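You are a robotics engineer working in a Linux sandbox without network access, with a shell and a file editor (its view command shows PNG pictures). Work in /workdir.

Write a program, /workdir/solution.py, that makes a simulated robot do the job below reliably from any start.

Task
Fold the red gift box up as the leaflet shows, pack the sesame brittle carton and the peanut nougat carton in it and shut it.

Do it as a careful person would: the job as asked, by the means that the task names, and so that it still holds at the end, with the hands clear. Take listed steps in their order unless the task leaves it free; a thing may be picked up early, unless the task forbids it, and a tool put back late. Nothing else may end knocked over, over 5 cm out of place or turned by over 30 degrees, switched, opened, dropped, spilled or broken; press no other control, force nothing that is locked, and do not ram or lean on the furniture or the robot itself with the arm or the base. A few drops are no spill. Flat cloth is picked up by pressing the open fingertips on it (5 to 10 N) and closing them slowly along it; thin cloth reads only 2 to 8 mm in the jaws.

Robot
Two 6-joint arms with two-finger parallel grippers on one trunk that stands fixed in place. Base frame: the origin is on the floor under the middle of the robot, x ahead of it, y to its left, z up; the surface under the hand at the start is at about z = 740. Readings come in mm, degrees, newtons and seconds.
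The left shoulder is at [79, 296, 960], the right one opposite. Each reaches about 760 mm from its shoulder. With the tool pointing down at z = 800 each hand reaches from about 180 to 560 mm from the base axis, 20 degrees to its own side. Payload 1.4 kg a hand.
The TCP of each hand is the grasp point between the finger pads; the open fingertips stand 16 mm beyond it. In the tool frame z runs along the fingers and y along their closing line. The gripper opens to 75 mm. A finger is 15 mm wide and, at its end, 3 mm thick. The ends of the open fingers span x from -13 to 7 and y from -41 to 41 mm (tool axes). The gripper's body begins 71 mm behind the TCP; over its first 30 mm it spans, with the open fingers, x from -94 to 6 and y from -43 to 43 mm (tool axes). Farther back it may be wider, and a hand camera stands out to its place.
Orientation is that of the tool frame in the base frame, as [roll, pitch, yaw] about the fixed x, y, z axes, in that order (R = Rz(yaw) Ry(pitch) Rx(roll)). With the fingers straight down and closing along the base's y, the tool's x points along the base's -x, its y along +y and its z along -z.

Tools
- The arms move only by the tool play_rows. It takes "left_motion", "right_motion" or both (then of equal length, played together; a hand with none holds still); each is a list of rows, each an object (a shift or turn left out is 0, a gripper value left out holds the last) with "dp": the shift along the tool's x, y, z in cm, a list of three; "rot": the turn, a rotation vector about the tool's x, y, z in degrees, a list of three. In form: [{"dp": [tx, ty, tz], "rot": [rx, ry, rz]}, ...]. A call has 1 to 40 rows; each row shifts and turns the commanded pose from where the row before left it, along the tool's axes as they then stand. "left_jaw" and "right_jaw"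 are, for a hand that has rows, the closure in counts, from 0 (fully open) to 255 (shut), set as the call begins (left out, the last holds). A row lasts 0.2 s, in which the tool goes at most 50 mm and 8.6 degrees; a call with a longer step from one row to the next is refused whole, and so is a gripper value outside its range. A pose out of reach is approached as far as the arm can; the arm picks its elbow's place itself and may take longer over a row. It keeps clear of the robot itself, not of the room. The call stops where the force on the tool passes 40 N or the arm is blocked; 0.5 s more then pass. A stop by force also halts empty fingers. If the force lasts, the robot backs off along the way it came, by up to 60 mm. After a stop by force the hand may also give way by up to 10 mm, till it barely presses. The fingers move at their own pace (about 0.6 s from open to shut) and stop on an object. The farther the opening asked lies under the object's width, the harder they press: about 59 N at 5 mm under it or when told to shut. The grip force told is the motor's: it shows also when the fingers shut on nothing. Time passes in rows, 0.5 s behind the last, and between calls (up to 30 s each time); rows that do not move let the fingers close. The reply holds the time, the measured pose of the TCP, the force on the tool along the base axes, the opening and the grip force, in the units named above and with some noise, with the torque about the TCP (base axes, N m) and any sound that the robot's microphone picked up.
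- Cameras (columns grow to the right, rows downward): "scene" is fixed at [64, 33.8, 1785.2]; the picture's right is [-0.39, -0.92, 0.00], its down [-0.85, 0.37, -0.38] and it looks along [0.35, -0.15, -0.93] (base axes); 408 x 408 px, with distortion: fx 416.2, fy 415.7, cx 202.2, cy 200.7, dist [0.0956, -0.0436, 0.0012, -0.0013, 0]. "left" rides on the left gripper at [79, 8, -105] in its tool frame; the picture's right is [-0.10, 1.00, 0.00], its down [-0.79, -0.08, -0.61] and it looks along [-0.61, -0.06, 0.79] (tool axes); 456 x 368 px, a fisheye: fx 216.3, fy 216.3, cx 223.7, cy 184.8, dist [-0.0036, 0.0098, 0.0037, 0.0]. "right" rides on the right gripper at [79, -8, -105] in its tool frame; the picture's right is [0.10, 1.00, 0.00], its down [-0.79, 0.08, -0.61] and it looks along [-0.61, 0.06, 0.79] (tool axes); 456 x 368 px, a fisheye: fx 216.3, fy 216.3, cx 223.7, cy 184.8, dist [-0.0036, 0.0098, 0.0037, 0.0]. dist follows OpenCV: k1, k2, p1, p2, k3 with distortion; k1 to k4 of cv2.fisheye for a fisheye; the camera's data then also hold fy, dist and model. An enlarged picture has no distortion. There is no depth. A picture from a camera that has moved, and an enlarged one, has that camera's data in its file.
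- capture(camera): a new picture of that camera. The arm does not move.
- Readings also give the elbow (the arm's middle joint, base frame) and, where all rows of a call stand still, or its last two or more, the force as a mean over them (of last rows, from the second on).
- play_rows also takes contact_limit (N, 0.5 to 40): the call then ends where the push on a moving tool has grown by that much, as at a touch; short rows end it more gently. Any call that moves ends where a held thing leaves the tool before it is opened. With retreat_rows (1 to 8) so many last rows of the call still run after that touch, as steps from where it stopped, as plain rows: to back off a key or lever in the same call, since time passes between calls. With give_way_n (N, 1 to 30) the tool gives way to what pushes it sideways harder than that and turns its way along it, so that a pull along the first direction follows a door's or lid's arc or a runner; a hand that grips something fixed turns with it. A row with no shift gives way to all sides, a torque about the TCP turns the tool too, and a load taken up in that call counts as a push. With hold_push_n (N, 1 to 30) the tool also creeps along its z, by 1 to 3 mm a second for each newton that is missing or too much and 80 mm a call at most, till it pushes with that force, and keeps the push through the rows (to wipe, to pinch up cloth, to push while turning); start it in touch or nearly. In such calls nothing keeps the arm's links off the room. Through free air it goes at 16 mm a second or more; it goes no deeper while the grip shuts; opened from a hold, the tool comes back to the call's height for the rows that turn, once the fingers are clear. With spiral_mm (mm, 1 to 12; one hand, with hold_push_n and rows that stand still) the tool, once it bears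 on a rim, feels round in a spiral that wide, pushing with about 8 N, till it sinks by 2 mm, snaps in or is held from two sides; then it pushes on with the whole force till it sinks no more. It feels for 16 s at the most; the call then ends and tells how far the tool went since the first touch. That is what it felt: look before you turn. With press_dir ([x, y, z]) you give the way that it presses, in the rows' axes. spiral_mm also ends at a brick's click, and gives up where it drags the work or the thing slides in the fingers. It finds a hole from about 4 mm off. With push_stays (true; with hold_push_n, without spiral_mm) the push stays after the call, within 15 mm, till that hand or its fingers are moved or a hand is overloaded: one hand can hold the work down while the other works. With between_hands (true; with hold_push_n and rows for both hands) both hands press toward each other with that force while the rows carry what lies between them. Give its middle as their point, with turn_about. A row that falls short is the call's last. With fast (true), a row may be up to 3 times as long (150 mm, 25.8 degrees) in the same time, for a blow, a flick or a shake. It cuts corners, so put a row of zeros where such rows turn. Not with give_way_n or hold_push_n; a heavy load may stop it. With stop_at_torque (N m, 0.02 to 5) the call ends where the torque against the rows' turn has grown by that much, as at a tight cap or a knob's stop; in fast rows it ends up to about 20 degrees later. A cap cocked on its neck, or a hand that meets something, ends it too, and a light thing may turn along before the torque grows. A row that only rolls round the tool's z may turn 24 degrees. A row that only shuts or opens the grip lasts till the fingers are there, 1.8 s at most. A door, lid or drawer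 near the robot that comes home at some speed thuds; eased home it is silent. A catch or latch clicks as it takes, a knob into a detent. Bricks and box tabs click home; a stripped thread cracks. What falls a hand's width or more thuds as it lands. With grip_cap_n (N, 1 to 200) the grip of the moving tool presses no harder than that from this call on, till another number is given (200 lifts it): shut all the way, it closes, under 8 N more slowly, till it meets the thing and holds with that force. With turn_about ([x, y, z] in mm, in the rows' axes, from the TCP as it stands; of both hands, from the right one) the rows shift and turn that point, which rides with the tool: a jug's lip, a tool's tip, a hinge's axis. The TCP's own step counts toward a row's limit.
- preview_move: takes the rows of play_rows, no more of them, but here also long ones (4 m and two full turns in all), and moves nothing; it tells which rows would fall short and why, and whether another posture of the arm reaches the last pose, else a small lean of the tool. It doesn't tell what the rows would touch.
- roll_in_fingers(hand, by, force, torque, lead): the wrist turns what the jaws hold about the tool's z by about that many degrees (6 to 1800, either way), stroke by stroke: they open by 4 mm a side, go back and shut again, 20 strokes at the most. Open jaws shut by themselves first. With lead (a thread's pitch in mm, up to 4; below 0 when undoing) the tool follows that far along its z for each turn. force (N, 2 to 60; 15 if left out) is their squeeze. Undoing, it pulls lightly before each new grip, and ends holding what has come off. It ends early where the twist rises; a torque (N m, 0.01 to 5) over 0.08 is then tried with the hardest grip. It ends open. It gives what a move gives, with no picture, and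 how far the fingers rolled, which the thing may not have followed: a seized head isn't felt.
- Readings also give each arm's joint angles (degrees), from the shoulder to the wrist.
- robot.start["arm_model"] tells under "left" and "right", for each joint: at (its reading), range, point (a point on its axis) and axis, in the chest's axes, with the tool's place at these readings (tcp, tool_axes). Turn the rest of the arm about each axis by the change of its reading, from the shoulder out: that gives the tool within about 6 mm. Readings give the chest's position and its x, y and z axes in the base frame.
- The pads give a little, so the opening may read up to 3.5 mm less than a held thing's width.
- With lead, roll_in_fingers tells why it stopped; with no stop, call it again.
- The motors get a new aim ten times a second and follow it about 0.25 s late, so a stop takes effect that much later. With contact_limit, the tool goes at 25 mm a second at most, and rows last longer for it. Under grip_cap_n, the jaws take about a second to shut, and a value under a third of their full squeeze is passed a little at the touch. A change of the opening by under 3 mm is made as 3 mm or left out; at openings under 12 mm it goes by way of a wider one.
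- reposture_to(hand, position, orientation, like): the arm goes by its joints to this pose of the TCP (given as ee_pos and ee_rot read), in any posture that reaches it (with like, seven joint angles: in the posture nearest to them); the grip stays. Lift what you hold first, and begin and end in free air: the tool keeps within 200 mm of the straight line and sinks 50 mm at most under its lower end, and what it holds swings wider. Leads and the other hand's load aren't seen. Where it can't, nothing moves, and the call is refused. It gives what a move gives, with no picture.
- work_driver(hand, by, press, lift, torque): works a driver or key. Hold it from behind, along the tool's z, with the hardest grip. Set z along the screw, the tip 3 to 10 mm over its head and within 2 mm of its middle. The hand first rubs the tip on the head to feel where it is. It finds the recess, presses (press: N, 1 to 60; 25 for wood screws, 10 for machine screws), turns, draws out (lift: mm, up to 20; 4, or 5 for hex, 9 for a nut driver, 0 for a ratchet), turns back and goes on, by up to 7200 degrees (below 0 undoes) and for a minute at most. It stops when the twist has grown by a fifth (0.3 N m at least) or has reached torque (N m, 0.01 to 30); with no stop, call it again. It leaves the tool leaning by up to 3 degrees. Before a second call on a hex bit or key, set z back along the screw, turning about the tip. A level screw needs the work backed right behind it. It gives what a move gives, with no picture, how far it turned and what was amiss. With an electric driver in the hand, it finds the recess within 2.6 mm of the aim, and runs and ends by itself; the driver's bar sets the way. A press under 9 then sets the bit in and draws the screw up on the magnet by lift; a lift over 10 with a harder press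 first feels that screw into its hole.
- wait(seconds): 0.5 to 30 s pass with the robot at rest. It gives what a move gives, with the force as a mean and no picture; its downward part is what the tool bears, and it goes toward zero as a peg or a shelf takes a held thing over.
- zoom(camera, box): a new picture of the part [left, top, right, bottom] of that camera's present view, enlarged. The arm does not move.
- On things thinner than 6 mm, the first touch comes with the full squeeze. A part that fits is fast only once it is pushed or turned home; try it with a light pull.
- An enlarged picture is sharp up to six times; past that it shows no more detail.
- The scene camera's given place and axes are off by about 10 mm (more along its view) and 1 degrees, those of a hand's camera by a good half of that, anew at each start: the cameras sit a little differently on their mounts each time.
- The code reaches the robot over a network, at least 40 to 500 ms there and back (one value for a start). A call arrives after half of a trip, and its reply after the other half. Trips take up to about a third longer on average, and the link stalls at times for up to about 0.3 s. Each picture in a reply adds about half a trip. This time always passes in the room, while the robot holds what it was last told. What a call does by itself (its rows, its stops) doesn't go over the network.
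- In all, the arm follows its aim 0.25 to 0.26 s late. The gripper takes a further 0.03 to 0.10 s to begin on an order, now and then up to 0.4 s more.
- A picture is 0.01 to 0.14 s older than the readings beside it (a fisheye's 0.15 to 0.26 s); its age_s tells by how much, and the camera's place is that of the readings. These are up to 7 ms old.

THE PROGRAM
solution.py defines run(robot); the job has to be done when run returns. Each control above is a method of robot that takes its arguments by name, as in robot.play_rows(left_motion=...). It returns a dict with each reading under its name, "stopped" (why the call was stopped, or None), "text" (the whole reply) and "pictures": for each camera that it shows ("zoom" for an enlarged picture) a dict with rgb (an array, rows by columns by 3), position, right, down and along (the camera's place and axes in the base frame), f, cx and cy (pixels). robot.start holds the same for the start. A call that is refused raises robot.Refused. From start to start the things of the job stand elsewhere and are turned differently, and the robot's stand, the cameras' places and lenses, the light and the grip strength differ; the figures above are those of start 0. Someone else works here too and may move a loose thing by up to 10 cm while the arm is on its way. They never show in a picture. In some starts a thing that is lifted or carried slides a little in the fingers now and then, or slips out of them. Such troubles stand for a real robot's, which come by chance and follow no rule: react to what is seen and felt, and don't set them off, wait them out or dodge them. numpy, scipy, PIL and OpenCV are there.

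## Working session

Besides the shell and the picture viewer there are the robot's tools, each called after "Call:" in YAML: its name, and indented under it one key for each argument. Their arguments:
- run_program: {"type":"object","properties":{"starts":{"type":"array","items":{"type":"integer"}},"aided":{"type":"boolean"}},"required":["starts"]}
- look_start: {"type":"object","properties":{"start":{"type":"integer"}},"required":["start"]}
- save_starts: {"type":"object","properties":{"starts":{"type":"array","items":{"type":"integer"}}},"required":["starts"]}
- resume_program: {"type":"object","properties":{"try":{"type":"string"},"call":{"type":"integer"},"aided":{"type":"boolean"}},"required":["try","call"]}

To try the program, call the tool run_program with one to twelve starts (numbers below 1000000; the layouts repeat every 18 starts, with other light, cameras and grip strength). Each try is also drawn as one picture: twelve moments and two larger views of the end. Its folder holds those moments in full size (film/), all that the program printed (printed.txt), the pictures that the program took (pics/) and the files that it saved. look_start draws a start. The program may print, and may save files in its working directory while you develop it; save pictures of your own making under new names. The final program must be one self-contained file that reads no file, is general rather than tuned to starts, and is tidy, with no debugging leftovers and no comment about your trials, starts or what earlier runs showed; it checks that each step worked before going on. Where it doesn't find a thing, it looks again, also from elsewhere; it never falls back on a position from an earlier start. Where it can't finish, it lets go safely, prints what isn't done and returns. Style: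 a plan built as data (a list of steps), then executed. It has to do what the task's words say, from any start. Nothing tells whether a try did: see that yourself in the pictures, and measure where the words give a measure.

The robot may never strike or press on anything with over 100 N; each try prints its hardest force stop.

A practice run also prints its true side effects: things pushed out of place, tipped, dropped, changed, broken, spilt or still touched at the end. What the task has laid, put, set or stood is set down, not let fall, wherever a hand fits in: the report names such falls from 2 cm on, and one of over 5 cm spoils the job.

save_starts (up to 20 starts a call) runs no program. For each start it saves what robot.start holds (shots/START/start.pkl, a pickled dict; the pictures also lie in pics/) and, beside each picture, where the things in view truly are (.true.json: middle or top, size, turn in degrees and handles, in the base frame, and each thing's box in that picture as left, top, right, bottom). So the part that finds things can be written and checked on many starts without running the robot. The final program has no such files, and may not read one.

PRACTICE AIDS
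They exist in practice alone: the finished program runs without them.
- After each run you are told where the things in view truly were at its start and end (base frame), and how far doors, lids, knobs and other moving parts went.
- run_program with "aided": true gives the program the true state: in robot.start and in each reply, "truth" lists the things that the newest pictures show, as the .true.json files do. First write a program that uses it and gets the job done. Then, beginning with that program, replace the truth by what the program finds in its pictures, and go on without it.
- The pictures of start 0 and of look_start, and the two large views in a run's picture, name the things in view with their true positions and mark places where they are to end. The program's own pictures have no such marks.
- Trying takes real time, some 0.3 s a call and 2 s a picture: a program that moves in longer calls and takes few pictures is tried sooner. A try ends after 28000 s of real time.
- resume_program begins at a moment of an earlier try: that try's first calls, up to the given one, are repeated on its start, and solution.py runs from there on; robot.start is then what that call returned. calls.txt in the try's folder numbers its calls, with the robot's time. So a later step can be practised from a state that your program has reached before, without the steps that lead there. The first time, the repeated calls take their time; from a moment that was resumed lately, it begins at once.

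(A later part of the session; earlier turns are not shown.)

View /workdir/pics/m0.png

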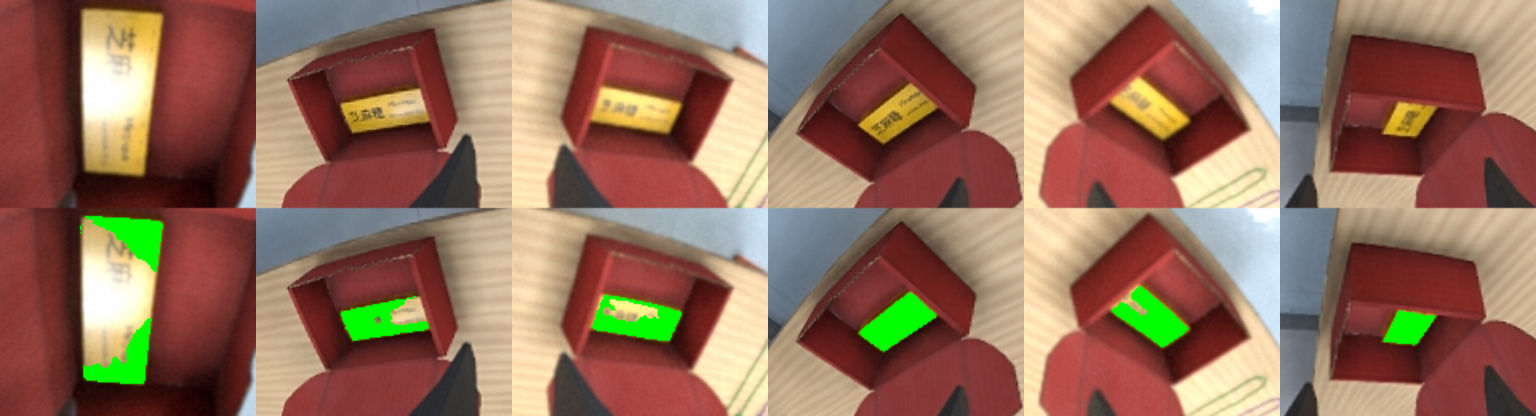

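```bash
cd /workdir && wc -l src/*.py && cat src/i_bench.py
```

```text
    62 src/a_head.py
   130 src/b_blank.py
   151 src/c_view.py
   104 src/d_arm.py
   146 src/e_belief.py
   223 src/f_rig.py
   166 src/g_find.py
   157 src/h_pose.py
   441 src/i_bench.py
   328 src/j_job.py
    70 src/y_plan.py
     8 src/z_run.py
  1986 total
# ---------------------------------------------------------------- looking, carrying and shifting

HELD = TIP - [0, 0, 2]      # the point of the tool that is in the middle of a carton
LEANS = (14, 26, 2, 36, -10, -22)       # with which a carton may be taken; only those above 0 fit into the box
CARRY_HEIGHT = 38


def other(hand):
    return HANDS[hand == 'left']


class Bench:
    """The table with the box and the cartons on it, as the hands see and shift them."""

    def __init__(self, robot):
        self.rig = Rig(robot)
        self.belief, self.go = self.rig.belief, self.rig.go
        self.table = None
        self.cartons = {}           # name: pose and size, of those that have been found
        self.packed = set()         # cartons that have been seen to lie in the box
        self.carried = None         # the hand that holds a carton and where it took it
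        self.shots = []             # those of the last look
        self.loose = []             # creases that the step under way may have left at any angle
        self.moved = 0.0            # how far the box was from where the last look expected it
        self.belief.mean[Belief.BOX] = 350, 0, -90

    def angle(self, fold):
        return self.belief.angle(fold)

    def stand(self):
        """A frame at the box, as far as both hands can comfortably follow it."""
        x, y, yaw = self.belief.pose
        return vec(np.clip(x, 280, 420), np.clip(y, -70, 50), np.clip(wrap(yaw + 90), -12, 12) - 90)

    # ------------------------------------------------------------ looking

    def views(self, poses):
        """A shot from each of these poses with each hand."""
        shots = []
        for pose in poses:
            self.watch(pose=pose)
            for hand in HANDS:
                shots.append(self.rig.shot(hand))
                self.rig.learn_fingers(shots[-1])
        return shots

    def survey(self):
        """Finds the flat blank, maps the table and finds the cartons."""
        shots = self.views(SURVEY)
        self.belief.put_in_room(shots)
        self.belief.mean[Belief.BOX] = seek_box(shots, self.belief.shape, (400, -70), 160, range(0, 360, 15))
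        self.belief.loosen(15)
        if np.median([self.belief.fit(shot) for shot in shots]) < 0.6:
            raise Setback('the blank was not found')
        shots += self.learn_arms() + self.views([OUTWARD])
        self.belief.put_in_room(shots)
        self.table = Table(shots)
        for name in CARTONS:
            self.find_carton(name, shots)
            self.table.make_free(*self.cartons[name])

    def learn_arms(self):
        """Shows the flat blank to each hand from several sides, which tells how its arm truly stands."""
        shots, frame = [], self.stand()
        for hand in HANDS:
            self.go({other(hand): [ASIDE]}, frame, jaws={other(hand): 75})
            for pose in CLOSE_VIEWS:
                if self.rig.ease(hand, [in_room(hand, pose, frame)], 75) > 0:
                    self.go({hand: [pose]}, frame, rest=1)
                    shots += self.look([hand], drift=0.2)
                    self.rig.learn_fingers(shots[-1])
        self.watch()
        return shots

    def watch(self, hands=HANDS, pose=WATCH):
        self.go({hand: [pose] for hand in hands}, self.stand(), jaws=dict.fromkeys(hands, 75), rest=2, roughly=True)
        for hand in hands:
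            self.rig.start_afresh(hand)

    def look(self, hands=HANDS, drift=2.0, expect=None):
        """Learns how the box stands from new pictures; expect has the likely angles of creases just bent.

        If the box is not about where and as it should be, it is sought.
        """
        belief = self.belief
        for fold, angle in (expect or {}).items():
            if belief.free[FOLDS.index(fold)]:
                belief.assume(fold, angle, 10)
        shots = self.shots = [self.rig.shot(hand) for hand in hands]
        before, expected = belief.pose, belief.save()
        share = match_box(belief, shots, drift)
        if share < 0.8:
            first = belief.save()
            belief.restore(expected)
            belief.put_in_room(shots)
            belief.mean[Belief.BOX] = seek_box(shots, belief.shape, before, 110, before[2] + np.arange(-45, 46, 15))
            self.doubt_creases()
            second = match_box(belief, shots, 10)
            if max(share, second) < 0.6:
                belief.restore(expected)
                raise Setback('the box does not look as it should')
            if second < share + 0.04:
                belief.restore(first)
        self.moved = np.abs(belief.pose - before).max()
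        return shots

    def doubt_creases(self):
        for fold in self.loose:
            if self.belief.free[FOLDS.index(fold)]:
                self.belief.assume(fold, self.angle(fold), 25)

    def check_unmoved(self, hand):
        """A last look before the hand touches the box."""
        self.look([hand], drift=4)
        if self.moved > 20:
            raise Setback('the box has moved')

    def find_box(self):
        """Looks at the box anew, trusting little of what was believed, and from elsewhere if need be."""
        for pose in (WATCH, OTHER_WATCH, *SURVEY):
            self.watch(pose=pose)
            self.doubt_creases()
            try:
                return self.look(drift=10)
            except Setback:
                continue
        raise Setback('the box was not found')

    def find_carton(self, name, shots=()):
        """Finds a carton in these shots, or else in new ones from above."""
        self.cartons.pop(name, None)
        for poses in ((), SURVEY, (OUTWARD, OTHER_WATCH)):
            shots = self.views(poses) if poses else shots
            self.belief.put_in_room(shots)
            found = seek_carton(shots, name, self.table)
            if found:
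                self.cartons[name] = found
                x, y, _ = self.belief.to_box(vec(found[0][:2], TABLE))
                if abs(x) < 35 and abs(y) < 42 and self.angle('left inner') > 80:
                    self.packed.add(name)
                return
        raise Setback(f'the {name} carton was not found')

    def check_cartons(self):
        """Seeks each loose carton that is lost or that the last look showed somewhere else."""
        self.belief.put_in_room(self.shots)
        seen = {name: seek_carton(self.shots, name, self.table) for name in self.cartons.keys() - self.packed}
        for name in sorted(set(CARTONS) - self.packed):
            if name not in seen or seen[name] and np.linalg.norm((seen[name][0] - self.cartons[name][0])[:2]) > 35:
                self.find_carton(name)

    # ------------------------------------------------------------ letting go

    def withdraw(self):
        """Sets down what is carried, lets go of the card and takes both hands up."""
        rig = self.rig
        if self.carried and rig.opening(self.carried[0]) > 10:
            hand, taken = self.carried
            self.attempt(rig.move, {hand: [shifted(taken, z=90), shifted(taken, z=12)]})
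            self.attempt(rig.move, {hand: [taken]}, speed=20)
        self.carried = None
        low = {hand: rig.present(hand) for hand in HANDS if rig.present(hand)[2] < TABLE + 145}
        if low:
            self.attempt(rig.move, {hand: [backed_off(w, 0)] for hand, w in low.items()}, rest=3, grip_cap_n=200,
                         jaws={hand: min(75, rig.opening(hand) + 20) for hand in low})
        for hand, waypoint in low.items():
            away = backed_off(waypoint, 50)
            self.attempt(rig.move, {hand: [away]}, speed=50)
            self.attempt(rig.move, {hand: [shifted(rig.present(hand), z=max(0, TABLE + 160 - rig.present(hand)[2]))]})

    @staticmethod
    def attempt(move, *arguments, **options):
        """Makes a move that may well fall short."""
        try:
            move(*arguments, roughly=True, **options)
        except Setback as setback:
            print('while letting go:', setback)

    # ------------------------------------------------------------ the cartons

    def grasp(self, hand, pose, height, lean):
        """The waypoint, in the room, of a hand that has a carton by its long sides, leaning toward its camera.

        Far from its shoulder the hand also leans a little across the carton.
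        """
        easiest = self.rig.natural(hand, pose) + (-10 if hand == 'left' else 10)
        heading = easiest + wrap(pose[2] - easiest, 180)
        along, across = turn(UP, heading)[:2, :2].T
        home = self.rig.arms[hand].points[0][:2] - pose[:2]
        side_lean = np.interp(np.linalg.norm(home), [450, 510], [0, 9]) * (unit(home) @ across)
        return aim(vec(pose[:2], TABLE + height), heading, lean * along + side_lean * across, point=HELD)

    def stretch(self, hand, places):
        """How far these places are from a hand's shoulder; inf for those well over on the other hand's side."""
        distance = np.linalg.norm(places[..., :2] - self.rig.arms[hand].points[0][:2], axis=-1)
        return np.where(places[..., 1] * (1 if hand == 'right' else -1) < 110, distance, np.inf)

    def ease_at(self, pose, hand, lean):
        """The ease with which a hand takes or leaves a carton at this pose."""
        if self.stretch(hand, pose) > 620:
            return -50
        return self.rig.ease(hand, [self.grasp(hand, pose, height, lean) for height in (9, 50, 110)], 62)

    def ways_to_take(self, pose, hands=HANDS, leans=LEANS, least=0):
        """Each hand and lean with which a carton at this pose can be taken, the easiest first."""
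        ease = {way: self.ease_at(pose, *way) for way in product(hands, leans)}
        return sorted((way for way in ease if ease[way] > least), key=lambda way: -min(ease[way], 8))

    def ways_to_pack(self, pose, least=0):
        return self.ways_to_take(pose, ['left' if pose[1] > 0 else 'right'], [lean for lean in LEANS if lean > 0], least)

    def take(self, name, hand, lean):
        """Comes down on a carton, looking as it goes, and lifts it a little; returns its size as it lay."""
        rig, height = self.rig, 110
        self.go({other(hand): [ASIDE]}, self.stand())
        self.go({hand: [shifted(ASIDE, x=-30, z=-40)]}, self.stand())
        for _ in range(5):
            before = self.cartons.pop(name)[0]
            rig.move({hand: [self.grasp(hand, before, height, lean)]}, jaws={hand: 62}, rest=2, grip_cap_n=20)
            shots = [rig.shot(hand)]
            self.belief.put_in_room(shots)
            found = seek_carton(shots, name, self.table)
            if not found:
                raise Setback(f'the {name} carton is not where it was')
            pose, size = self.cartons[name] = found
            near = np.linalg.norm(pose[:2] - before[:2]) < 12 and abs(wrap(pose[2] - before[2], 180)) < 10
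            if near and height < 110:
                break
            height = 50 if near else 110
        else:
            raise Setback(f'the {name} carton does not lie still')
        taken = self.grasp(hand, pose, 9, lean)
        rig.move({hand: [shifted(taken, z=28)]})
        rig.move({hand: [taken]}, speed=40, rest=1)
        del self.cartons[name]
        rig.jaws({hand: 0}, grip_cap_n=20)
        if not size[1] - 6 < rig.opening(hand) < size[1] + 3:
            raise Setback(f'the fingers missed the {name} carton')
        self.carried = hand, taken
        self.carry(name, size, [shifted(taken, z=CARRY_HEIGHT - 9)])
        return size

    def carry(self, name, size, path, **options):
        hand = self.carried[0]
        self.rig.move({hand: path}, **options)
        if self.rig.opening(hand) < size[1] - 6:
            raise Setback(f'the {name} carton has slipped out')

    def set_down(self, name, size, down, away):
        """Lowers the carried carton to a waypoint, lets go, leaves by a path and sees where it lies."""
        hand = self.carried[0]
        self.carry(name, size, [shifted(down, z=8)], speed=60)
        self.carry(name, size, [pushing(down, (0, 0, 0.5))], speed=20, rest=1)
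        self.carried = None
        self.rig.move({hand: [down]}, jaws={hand: size[1] + 8}, rest=3)
        self.rig.move({hand: away}, speed=80, rest=1)
        self.rig.jaws({hand: 75})
        self.find_carton(name, [self.rig.shot(hand)])

    def box_cells(self, height):
        """The cells under those panels of the box that rise above this height."""
        return self.table.layer([points for points in placed(self.belief.shape.rings(), self.belief.pose)
                                 if points[:, 2].max() > TABLE + height])

    def parking(self, name, start, taken):
        """A hand, its lean and a free place off the taken cells for a carton that lies at start, or None."""
        table = self.table
        things = 1 - table.free | table.layer([points for key, (pose, size) in self.cartons.items() if key != name
                                               for points in placed(cuboid(size), pose)])
        raised = table.clearance(self.box_cells(25))
        cells = np.argwhere(table.free)
        places = table.CORNER + table.CELL * cells[(cells % 2 == 0).all(1)]
        poses = np.vstack([np.c_[places, np.full(len(places), yaw)] for yaw in (0, 30, 60, 90, 120, 150)])
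        outline = np.array([(x, y) for x in np.linspace(-56, 56, 9) for y in (-20, 0, 20)])
        along = np.c_[cos(poses[:, 2]), sin(poses[:, 2])]
        points = poses[:, None, :2] + outline[:, :1] * along[:, None] + outline[:, 1:] * along[:, None, ::-1] * [-1, 1]
        from_things = (table.read(table.clearance(things), points) - 8 - 14 * (np.abs(outline[:, 0]) < 30)).min(1)
        from_box = table.read(table.clearance(taken), points).min(1) - 8
        gaps = table.read(raised, np.linspace(start[:2], poses[:, :2], 12))
        ways = self.ways_to_take(start) or self.ways_to_take(start, least=-8)
        if not ways:
            raise Setback(f'the {name} carton is out of reach')
        stretch = np.min([self.stretch(hand, poses) for hand in {hand for hand, _ in ways}], 0)
        fit = (np.minimum(from_things, from_box) >= 0) & (gaps.min(0) > np.minimum(gaps[0] - 4, 65)) & (stretch < 580)
        merit = np.minimum(from_things, 20) / 2 + np.minimum(from_box, 24) / 2 - np.maximum(stretch - 480, 0) / 8
        merit -= np.linalg.norm(poses[:, :2] - start[:2], axis=1) / 50
        for _ in range(150):
            if not fit.any():
                break
            pose = poses[np.argmax(np.where(fit, merit, -np.inf))]
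            way = next((way for way in ways if self.ease_at(pose, *way) > 3), None)
            if way and self.ways_to_pack(pose, 3):
                return *way, pose
            fit &= (np.abs(poses - pose) > 20).any(1)
        return None

    def moves_off(self, name, taken):
        """The moves that get a carton off these cells: one, or two by way of the middle, which both hands reach."""
        start = self.cartons[name][0]
        direct = self.parking(name, start, taken)
        if direct:
            return [direct]
        halfway = self.parking(name, start, self.box_cells(5) | self.table.aside)
        onward = halfway and self.parking(name, halfway[2], taken)
        return [halfway, onward] if onward else []

    def clear(self, needed, wanted):
        """Puts the cartons off the cells that are needed now and, where there is room, off those wanted later."""
        self.check_cartons()
        for name in sorted(self.cartons.keys() - self.packed, key=lambda name: -abs(self.cartons[name][0][1])):
            pose, size = self.cartons[name]
            under = self.table.layer(placed(cuboid(size), pose))
            must_go = (under & needed).any() or not self.ways_to_pack(pose)
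            moves = self.moves_off(name, needed | wanted) if must_go or (under & wanted).any() else []
            if must_go and not moves:
                moves = self.moves_off(name, needed)
                if not moves:
                    raise Setback(f'there is no room for the {name} carton')
            for move in moves:
                self.park(name, *move)

    def park(self, name, hand, lean, pose):
        size, down = self.take(name, hand, lean), self.grasp(hand, pose, 9, lean)
        self.carry(name, size, [shifted(down, z=CARRY_HEIGHT - 9)])
        self.set_down(name, size, down, [shifted(down, z=100)])
        self.go({hand: [shifted(ASIDE, x=-30, z=-40)]}, self.stand())
        self.watch()
        self.look(drift=4)

    # ------------------------------------------------------------ the box's place

    def work_pose(self, place):
        """The box's pose at a place, as far as the table has room."""
        outline = np.vstack(placed(place.shape.rings(), vec(0, 0, place.yaw)))
        farthest = self.table.back - outline[:, 0].max() - 12
        return vec(max(self.table.front + place.inset, min(place.x, farthest)), 0, place.yaw)

    def work_room(self, place, pose):
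        """The cells that the box and the hands need at a place, with the box at this pose."""
        hands = [np.array([(x0, y0, 0), (x1, y0, 0), (x1, y1, 0), (x0, y1, 0)]) for x0, x1, y0, y1 in place.hand_room]
        return self.table.layer(placed(place.shape.rings() + hands, pose))

    def route(self, goal):
        """Poses by which the box gets to a goal: to its depth and square first, then sideways."""
        pose = self.belief.pose
        swing = wrap(goal[2] - pose[2])
        strokes = int(np.ceil(abs(swing) / 45)) * (abs(swing) > 12)
        turns = [vec(goal[0], pose[1], pose[2] + swing * k / strokes) for k in range(1, strokes + 1)]
        return [pose] + turns + [vec(goal[:2], pose[2] + swing)]

    def arrange(self, places):
        """Brings the box to the first of these places and clears the room for it, and for the others if it can."""
        place, goal = places[0], self.work_pose(places[0])
        wanted = np.any([self.work_room(later, self.work_pose(later)) for later in places], 0)
        for _ in range(9):
            if (np.abs(wrap(self.belief.pose - goal)) < place.slack * vec(1, 1.5, 1 / 3)).all():
                return self.clear(self.work_room(place, self.belief.pose), wanted)
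            route, rings = self.route(goal), self.belief.shape.rings()
            poses = [pose for a, b in zip(route, route[1:]) for pose in np.linspace(a, b, 12)]
            swept = self.table.layer([points for pose in poses for points in placed(rings, pose)])
            self.clear(cv2.dilate(swept, np.ones((3, 3))), wanted)
            if np.abs(self.belief.pose - route[0]).max() < 10:
                (self.drag if self.angle('left outer') + self.angle('right outer') < 15 else self.pull)(route[1])
                self.belief.mean[Belief.BOX] = route[1]
                self.watch()
                self.look(drift=10)
        raise Setback('the box did not come to its place')

    def drag_track(self, hand, goal, ahead, lean_out):
        """The waypoints of a hand that slides the blank to a pose; it touches so far ahead and leans so much more away."""
        start, side = self.belief.pose, 1 if hand == 'left' else -1
        swing = goal[2] - start[2]
        if self.angle('back') > 15:
            spot = turn(UP, start[2]) @ vec(-178 * side, -15, 0)
        elif max(self.angle('front'), self.angle('right wing')) > 4:
            spot = turn(UP, start[2] + np.clip(wrap(-90 - swing / 2 - start[2]), -22, 22)) @ vec(-100 * side, 0, 0)
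        else:
            spot = turn(UP, -swing / 2) @ vec(ahead, 92 * side, 0)
        track = []
        for t in np.linspace(0, 1, int(abs(swing) / 8) + 3):
            at = vec((start + t * (goal - start))[:2], TABLE + 0.6) + turn(UP, swing * t) @ spot
            stretch = np.linalg.norm((at - self.rig.arms[hand].points[0])[:2])
            heading, lean = 180 - 80 * side, (lean_out - np.interp(stretch, [400, 660], [0, 30]), 28 * side)
            track.append(aim(at, heading, lean, point=lowest(heading, lean)))
        return track

    def drag(self, goal, press=3.5):
        """Slides the blank to a pose under the fingertips of both hands."""
        def ease(hand, track):
            return min(4, rig.ease(hand, [track[0], shifted(track[0], z=45), shifted(track[0], z=100), track[-1]], 75))

        rig, touch, slide = self.rig, {}, {}
        for hand in HANDS:
            tracks = [self.drag_track(hand, goal, *way) for way in ((0, 0), (25, 0), (45, 0), (45, 12), (-25, -5), (-45, -10))]
            touch[hand] = max(tracks, key=partial(ease, hand))
            ways = np.diff(touch[hand], axis=0)[:, :3]
            ways /= np.maximum(np.linalg.norm(ways, axis=1, keepdims=True), 3)
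            slide[hand] = [pushing(w, 0.55 * (press + 1) * way - press * UP) for w, way in zip(touch[hand][1:], ways)]
        rig.move({hand: [shifted(touch[hand][0], z=100), shifted(touch[hand][0], z=45)] for hand in HANDS}, rest=2,
                 jaws=dict.fromkeys(HANDS, 0), grip_cap_n=200)
        self.look(drift=4)
        if self.moved > 12:
            raise Setback('the box has moved')
        rig.move({hand: [shifted(touch[hand][0], z=9)] for hand in HANDS}, speed=80)
        rig.move({hand: [touch[hand][0], pushing(touch[hand][0], -press * UP)] for hand in HANDS}, speed=20)
        rig.move({hand: slide[hand] + [pushing(touch[hand][-1], -press * UP)] for hand in HANDS}, speed=50)
        rig.move({hand: [shifted(touch[hand][-1], z=z) for z in (10, 100)] for hand in HANDS})

    def pinch(self, poses, eased=None, **options):
        """Shuts the fingers of each hand at its waypoint and feels that they have card between them.

        Their first touch comes with the full squeeze; then it is eased to this force, if one is given.
        """
        self.go({hand: [pose] for hand, pose in poses.items()}, jaws=dict.fromkeys(poses, 0), rest=5, grip_cap_n=200, **options)
        for hand in poses:
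            if not 0.5 < self.rig.opening(hand) < 5:
                raise Setback(f'the {hand} fingers missed the card')
        if eased:
            self.rig.jaws(dict.fromkeys(poses, 0), grip_cap_n=eased)

    def pinch_front_wall(self, hand):
        """Takes the front wall between the fingers, which also sets it upright."""
        y = -53.5 - 40 * cos(self.angle('front'))
        self.go({hand: [wall_pinch(y, 100)]}, jaws={hand: 40})
        self.go({hand: [wall_pinch(y)]}, speed=80)
        self.pinch({hand: wall_pinch()}, speed=25)

    def free_front_wall(self, hand):
        self.go({hand: [wall_pinch()]}, jaws={hand: 40}, rest=2)
        self.go({hand: [wall_pinch(z=105)]})
        self.watch([hand])

    def pull(self, goal):
        """Moves the half-folded box to a pose by its front wall."""
        hand = 'right' if self.belief.pose[1] < 40 else 'left'
        self.pinch_front_wall(hand)
        self.go({hand: [pushing(wall_pinch(z=39), 0.3 * UP)]}, goal, speed=40)
        self.belief.mean[Belief.BOX] = goal
        self.free_front_wall(hand)
```

```bash
cd /workdir && cat src/f_rig.py src/y_plan.py src/z_run.py
```

```text
# ---------------------------------------------------------------- moving and looking

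FINGER_END = np.array([6.0, 2.0, 15.5])      # as the hand's camera sees it; y counts from the finger's inner face


def aim(at, heading, lean=(0, 0), force=(0, 0, 0), point=TIP):
    """A waypoint: the tool's point is at this place and pushes with this force, the tool standing as tool() says."""
    return vec(at, heading, lean, force, point)


def aim_axes(at, rot, force=(0, 0, 0), point=TIP):
    """Like aim, for a tool whose axes are given."""
    back = -rot[:, 2]
    lean = unit(back[:2]) * np.degrees(np.arccos(np.clip(back[2], -1, 1)))
    upright = matrix([lean[1], -lean[0], 0]) @ rot
    return aim(at, np.degrees(np.arctan2(upright[1, 0], upright[0, 0])), lean, force, point)


def lowest(heading, lean=(0, 0), opening=0.0):
    """The point of the fingers' ends that comes down on the table first."""
    down = np.clip(-tool(heading, *lean)[2] * 20, -1, 1)
    return TIP + [5 * down[0], (2 + opening / 2) * down[1], 0]


def shifted(waypoint, x=0.0, y=0.0, z=0.0):
    return waypoint + vec(x, y, z, np.zeros(9))


def pushing(waypoint, force):
    return vec(waypoint[:6], force, waypoint[9:])


def backed_off(waypoint, mm):
    """The waypoint drawn back along the fingers, with no push."""
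    return pushing(shifted(waypoint, *-mm * tool(*waypoint[3:6])[:, 2]), np.zeros(3))


def in_room(hand, waypoint, frame):
    """A waypoint written for the right hand in a frame [x, y, yaw] on the table; the left takes its mirror image."""
    if hand == 'left':
        waypoint = waypoint * [-1, 1, 1, -1, -1, 1, -1, 1, 1, 1, -1, 1] + 180 * np.eye(12)[3]
    spin = turn(UP, frame[2])
    at, heading, lean, force, point = np.split(waypoint, [3, 4, 6, 9])
    return aim(spin @ at + vec(frame[:2], TABLE), heading + frame[2], spin[:2, :2] @ lean, spin @ force, point)


def as_rows(shift, spin, parts):
    """A shift and a turn of the tool as so many rows."""
    return [{'dp': (shift @ matrix(spin * k / parts) / (10 * parts)).tolist(), 'rot': (spin / parts).tolist()} for k in range(parts)]


class Rig:
    """The robot, moved along waypoints of its fingertips' true places."""

    def __init__(self, robot):
        self.robot, self.reading = robot, robot.start
        chest, axes = np.array(self.reading['chest position']), self.reading['chest axes']
        self.arms = {hand: Arm(self.reading['arm_model'][hand], chest, axes) for hand in HANDS}
        self.belief = Belief(self.arms)
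        self.sent, self.planned, self.force, self.lead, self.mount = {}, {}, {}, {}, {}
        self.clicks = 0             # how many have been heard
        self.unsure_fingers = {(hand, side): [] for hand in HANDS for side in (-1, 1)}      # where each has shown
        for hand in HANDS:
            self.take_over(hand)
            view, (p, rot) = View(self.reading['pictures'][hand]), self.sent[hand]
            self.mount[hand] = (view.place - p) @ rot, rot.T @ view.rot

    def call(self, control, **arguments):
        reply = getattr(self.robot, control)(**arguments)
        self.clicks += reply.get('text', '').count('click')
        if 'clock' in reply:
            self.reading = reply
        return reply

    def joints(self, hand):
        return np.array(self.reading[hand + '_joint angles'])[Arm.JOINTS]

    def take_over(self, hand):
        """Goes on from where the hand is read to be."""
        rot = Rotation.from_euler('xyz', self.reading[hand + '_ee_rot'], degrees=True).as_matrix()
        self.sent[hand] = np.array(self.reading[hand + '_ee_pos'], float), rot
        self.planned[hand], self.force[hand], self.lead[hand] = self.joints(hand), np.zeros(3), np.zeros(6)

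    def start_afresh(self, hand):
        """Makes the robot's aim for a hand and ours the same again, which a move that falls short puts apart."""
        lead = self.lead[hand]
        self.take_over(hand)
        self.lead[hand] = lead
        try:
            self.call('reposture_to', hand=hand, position=self.reading[hand + '_ee_pos'],
                      orientation=self.reading[hand + '_ee_rot'], like=self.reading[hand + '_joint angles'])
        except self.robot.Refused as refusal:
            print(f'the {hand} hand was not set afresh ({refusal})')

    def opening(self, hand):
        return self.reading[hand + '_opening']

    def felt(self, hand, point=TIP):
        """Where a point of the tool truly is in the box frame, mirrored for the left hand as its waypoints are."""
        side = 1 if hand == 'right' else -1
        p, rot, _, _ = self.arms[hand].true_chain(self.joints(hand), self.lead[hand])
        return self.belief.to_box(p + rot @ (point * [1, side, 1])) * [side, 1, 1]

    def off(self, hand, waypoint):
        """How far, on the level, the hand truly is from a waypoint in the box frame."""
        return (self.felt(hand, waypoint[9:]) - waypoint[:3]) * [1, 1, 0]

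    def natural(self, hand, at):
        """The heading at which this hand's wrist is not rolled."""
        x, y = self.arms[hand].points[0][:2] - at[:2]
        return np.degrees(np.arctan2(y, x)) % 360

    def present(self, hand, point=TIP):
        """The waypoint, in the room, that the hand was last sent to."""
        p, rot, _, _ = self.arms[hand].true_chain(self.planned[hand])
        return aim_axes(p + rot @ point, rot, self.force[hand], point)

    def posture(self, hand, waypoint, near=None):
        near = vec(30, 30, 90, 50, 90, 0) if near is None else near
        return self.arms[hand].solve(waypoint[:3], tool(*waypoint[3:6]), waypoint[9:], near)

    def ease(self, hand, waypoints, opening):
        """The least ease of the arm at these waypoints."""
        postures = (self.posture(hand, waypoint) for waypoint in waypoints)
        return min(self.arms[hand].ease(q, opening) if reached else -50 for q, reached in postures)

    def step(self, hand, waypoint, roughly):
        """The shift and turn that bring the hand to a waypoint, allowing for its soft and sticking joints."""
        arm = self.arms[hand]
        q, reached = self.posture(hand, waypoint, self.planned[hand])
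        if not reached and not roughly:
            raise Setback(f'the {hand} hand cannot reach {np.round(waypoint[:6])}')
        self.lead[hand] = np.clip(self.lead[hand] + (q - self.planned[hand]) / 0.1, -1, 1)
        self.planned[hand], self.force[hand] = q, waypoint[6:9]
        p, rot, points, axes = arm.chain(q)
        torque = np.cross(axes, p + rot @ waypoint[9:] - points) @ waypoint[6:9]
        q = q + torque / STIFFNESS + (STICTION + BACKLASH) * self.lead[hand]
        p, rot, _, _ = arm.chain(np.clip(q, *arm.range.T))
        (last_p, last_rot), self.sent[hand] = self.sent[hand], (p, rot)
        return (p - last_p) @ last_rot, rotvec(last_rot.T @ rot)

    def move(self, paths, speed=120, rest=0, jaws=None, roughly=False, may_slide=False, **options):
        """Moves each hand of paths through its waypoints (in the room), the hands keeping step.

        With roughly, poses that the joints do not allow are approached as nearly as they do.
        With may_slide, the move goes on to its last waypoints if the card comes out of the fingers.
        """
        plans = {hand: [self.present(hand, path[0][9:])] + [w.copy() for w in path] for hand, path in paths.items()}
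        stages = max(map(len, plans.values()))
        for hand, plan in plans.items():
            plan += [plan[-1]] * (stages - len(plan))
            for w in plan:
                w[3] = self.natural(hand, w) + wrap(w[3] - self.natural(hand, w))
        kept = [dict(d) for d in (self.sent, self.planned, self.force, self.lead)]
        rows = {hand: [] for hand in plans}
        try:
            for k in range(1, stages):
                changes = [np.split(plan[k] - plan[k - 1], [3, 6, 9]) for plan in plans.values()]
                count = max(max(np.linalg.norm(shift) * 5 / speed, 1,
                                np.linalg.norm(spin) / min(5, speed / 8) + np.linalg.norm(force) / 2)
                            for shift, spin, force, _ in changes)
                for t in np.linspace(0, 1, int(np.ceil(count)) + 1)[1:]:
                    steps = [self.step(hand, plan[k - 1] + t * (plan[k] - plan[k - 1]), roughly) for hand, plan in plans.items()]
                    parts = 1 + int(max(max(np.linalg.norm(shift) / 48, np.linalg.norm(spin) / 8.4) for shift, spin in steps))
                    for hand, (shift, spin) in zip(plans, steps):
                        rows[hand] += as_rows(shift, spin, parts)
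        except Setback:
            self.sent, self.planned, self.force, self.lead = kept
            raise
        for hand, opening in (jaws or {}).items():
            options[hand + '_jaw'] = int(round(255 * (1 - opening / 75)))
        total = len(next(iter(rows.values()))) + rest
        for first in range(0, total, 40):
            motions = {hand + '_motion': (r + [{}] * rest)[first:first + 40] for hand, r in rows.items()}
            try:
                reply = self.call('play_rows', **motions, **options)
            except self.robot.Refused as refusal:
                reply = {'stopped': f'refused: {refusal}'}
            if reply['stopped'] or 'out of reach' in reply['text']:
                for hand in HANDS:
                    self.take_over(hand) if reply['stopped'] else self.start_afresh(hand)
                if may_slide and 'left the tool' in (reply['stopped'] or ''):
                    return self.move({hand: path[-1:] for hand, path in paths.items()}, speed, rest, **options)
                raise Setback(f'a move fell short ({reply["stopped"] or "out of reach"})')

    def go(self, paths, frame=None, **options):
        """Like move, with waypoints as in_room takes them; the frame is the box's unless given."""
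        frame = self.belief.pose if frame is None else frame
        self.move({hand: [in_room(hand, w, frame) for w in path] for hand, path in paths.items()}, **options)

    def jaws(self, openings, **options):
        self.move({hand: [self.present(hand)] for hand in openings}, jaws=openings, rest=4, **options)

    def shot(self, camera, box=None):
        """A new picture, or an enlarged part of one, with what is needed to place its camera."""
        if box is None:
            shot = View(self.call('capture', camera=camera)['pictures'][camera])
        else:
            shot = View(self.call('zoom', camera=camera, box=[int(v) for v in box])['pictures']['zoom'])
        shot.camera, shot.mount = camera, self.mount[camera]
        shot.q, shot.lead = self.joints(camera), self.lead[camera]
        shot.play = 0.5 + 0.15 * np.linalg.norm(self.force[camera])
        return shot

    def learn_fingers(self, whole):
        """Finds the ends of the open fingers in a shot's camera, and learns from each once two pictures agree on it."""
        for (hand, side), seen in list(self.unsure_fingers.items()):
            if hand != whole.camera:
                continue
            point = (FINGER_END + [0, 37.5, 0]) * [1, side, 1]
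            middle = whole.lens(self.belief.finger_ray(whole, point))
            close = self.shot(hand, vec(middle - [38, 34], middle + [38, 34]))
            ends = [close.lens(self.belief.finger_ray(close, point + [ahead, 0, 0])) for ahead in (0, 1)]
            pixel = finger_end(close, unit(ends[1] - ends[0]))
            if pixel is None or np.linalg.norm(pixel - ends[0]) > close.focal[0] / 7:
                continue
            ray = close.rays(pixel) @ close.rot
            if any(np.linalg.norm(ray - earlier) < 0.004 for earlier in seen):
                self.belief.learn_finger(close, point, pixel)
                del self.unsure_fingers[hand, side]
            seen.append(ray)


# ---------------------------------------------------------------- the plan

Step = namedtuple('Step', 'name action place creases check')
# Where the box is to stand, at least inset from the table's front edge; its shape there, and where the hands come low.
Place = namedtuple('Place', 'x yaw inset slack shape hand_room')
ROUND_THE_BOX = [(-170, 170, -125, 112)]
ASKEW = Place(370, -128, 100, 17, folded(), [(-60, 10, -135, -100), (110, 145, 150, 200)])
FOR_BACK_WALL = Place(394, -90, 62, 14, folded(), [(0, 230, 100, 230)])
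FOR_FRONT_WALL = Place(396, -90, 62, 14, folded(back=88), [(0, 100, -135, -100)])
FOR_EARS = Place(364, -90, 62, 13, folded(back=88, front=88), ROUND_THE_BOX)
FOR_SIDE_WALLS = FOR_EARS._replace(x=368, slack=20, hand_room=[(-245, 245, -60, 40)])
FOR_LID = Place(364, -90, 62, 14, folded(back=88, front=88, outer=88), ROUND_THE_BOX)
ROUGHLY = FOR_LID._replace(x=368, slack=20)
TRIES = 5


def bent(*limits):
    """A check that each of these creases, given with its least angle, is bent at least so far."""
    return lambda job: all(job.angle(fold) >= least for fold, least in limits)


def make_plan():
    """The steps in their order: what each is called, what it does, the creases it moves and its check."""
    plan = [Step('find the blank and the cartons', Job.survey, None, [], lambda job: len(job.cartons) == len(CARTONS)),
            Step('learn how the arms stand', Job.calibrate, ASKEW, [], lambda job: job.arms_known),
            Step('lift a wing', Job.lift_wing, ASKEW, ['right wing'], bent(('right wing', 7))),
            Step('lift the front wall', Job.lift_front_wall, ASKEW, ['front'], bent(('front', 18))),
            Step('raise the back wall', Job.raise_back_wall, FOR_BACK_WALL, ['back', 'lid', 'right wing'], bent(('back', 83))),
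            Step('raise the front wall', Job.raise_front_wall, FOR_FRONT_WALL, ['front'], bent(('front', 78)))]
    plan += [Step(f'fold the {side} {wall} ear in', partial(Job.fold_ear, hand=side, wall=wall), FOR_EARS,
                  [f'{side} {wall} ear', wall], bent((f'{side} {wall} ear', 72)))
             for side in ('right', 'left') for wall in ('back', 'front')]
    plan += [Step(f'raise the {side} side wall', partial(Job.raise_side_wall, side=side), FOR_SIDE_WALLS,
                  [side + ' outer', 'front'], bent((side + ' outer', 30))) for side in ('right', 'left')]
    plan += [Step(f'roll the {side} inner wall in', partial(Job.lock_side_wall, side=side), ROUGHLY,
                  [side + ' outer', side + ' top', side + ' inner'], lambda job, side=side: side in job.locked)
             for side in ('left', 'right')]
    plan += [Step(f'pack the {name} carton', partial(Job.pack, name=name), ROUGHLY, [], lambda job, name=name: name in job.packed)
             for name in CARTONS]
    lid = ['lid', 'tuck', 'left wing', 'right wing']
    plan += [Step('fold the wings', Job.fold_wings, FOR_LID, lid, bent(('left wing', 42), ('right wing', 42))),
             Step('fold the tuck', Job.fold_tuck, FOR_LID, lid, bent(('tuck', 60))),
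             Step('lead the wings into the box', Job.enter_wings, FOR_LID, lid,
                  bent(('lid', 22), ('left wing', 75), ('right wing', 75))),
             Step('shut the lid', Job.shut_lid, ROUGHLY, lid, bent(('lid', 84)))]
    return plan


def carry_out(job, step, later):
    """Does a step till its check is met, and returns whether it is; later are the steps that follow."""
    job.loose, sure = step.creases, True
    for tries_left in range(TRIES, -1, -1):
        try:
            if job.table and not sure:
                job.find_box()
            sure = False
            if step.check(job) or not tries_left:
                break
            if step.place:
                job.arrange([each.place for each in [step] + later])
            expected = step.action(job)
            job.watch()
            job.look(drift=4, expect=expected)
            sure = True
        except Setback as setback:
            print(f'{step.name}: {setback}')
            job.withdraw()
    return step.check(job)


def run(robot):
    job, plan = Job(robot), make_plan()
    for number, step in enumerate(plan):
        if not carry_out(job, step, plan[number + 1:]):
            job.withdraw()
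            print('Not done:', '; '.join(step.name for step in plan[number:]))
            return
    print('The box is folded, packed and shut.')
```

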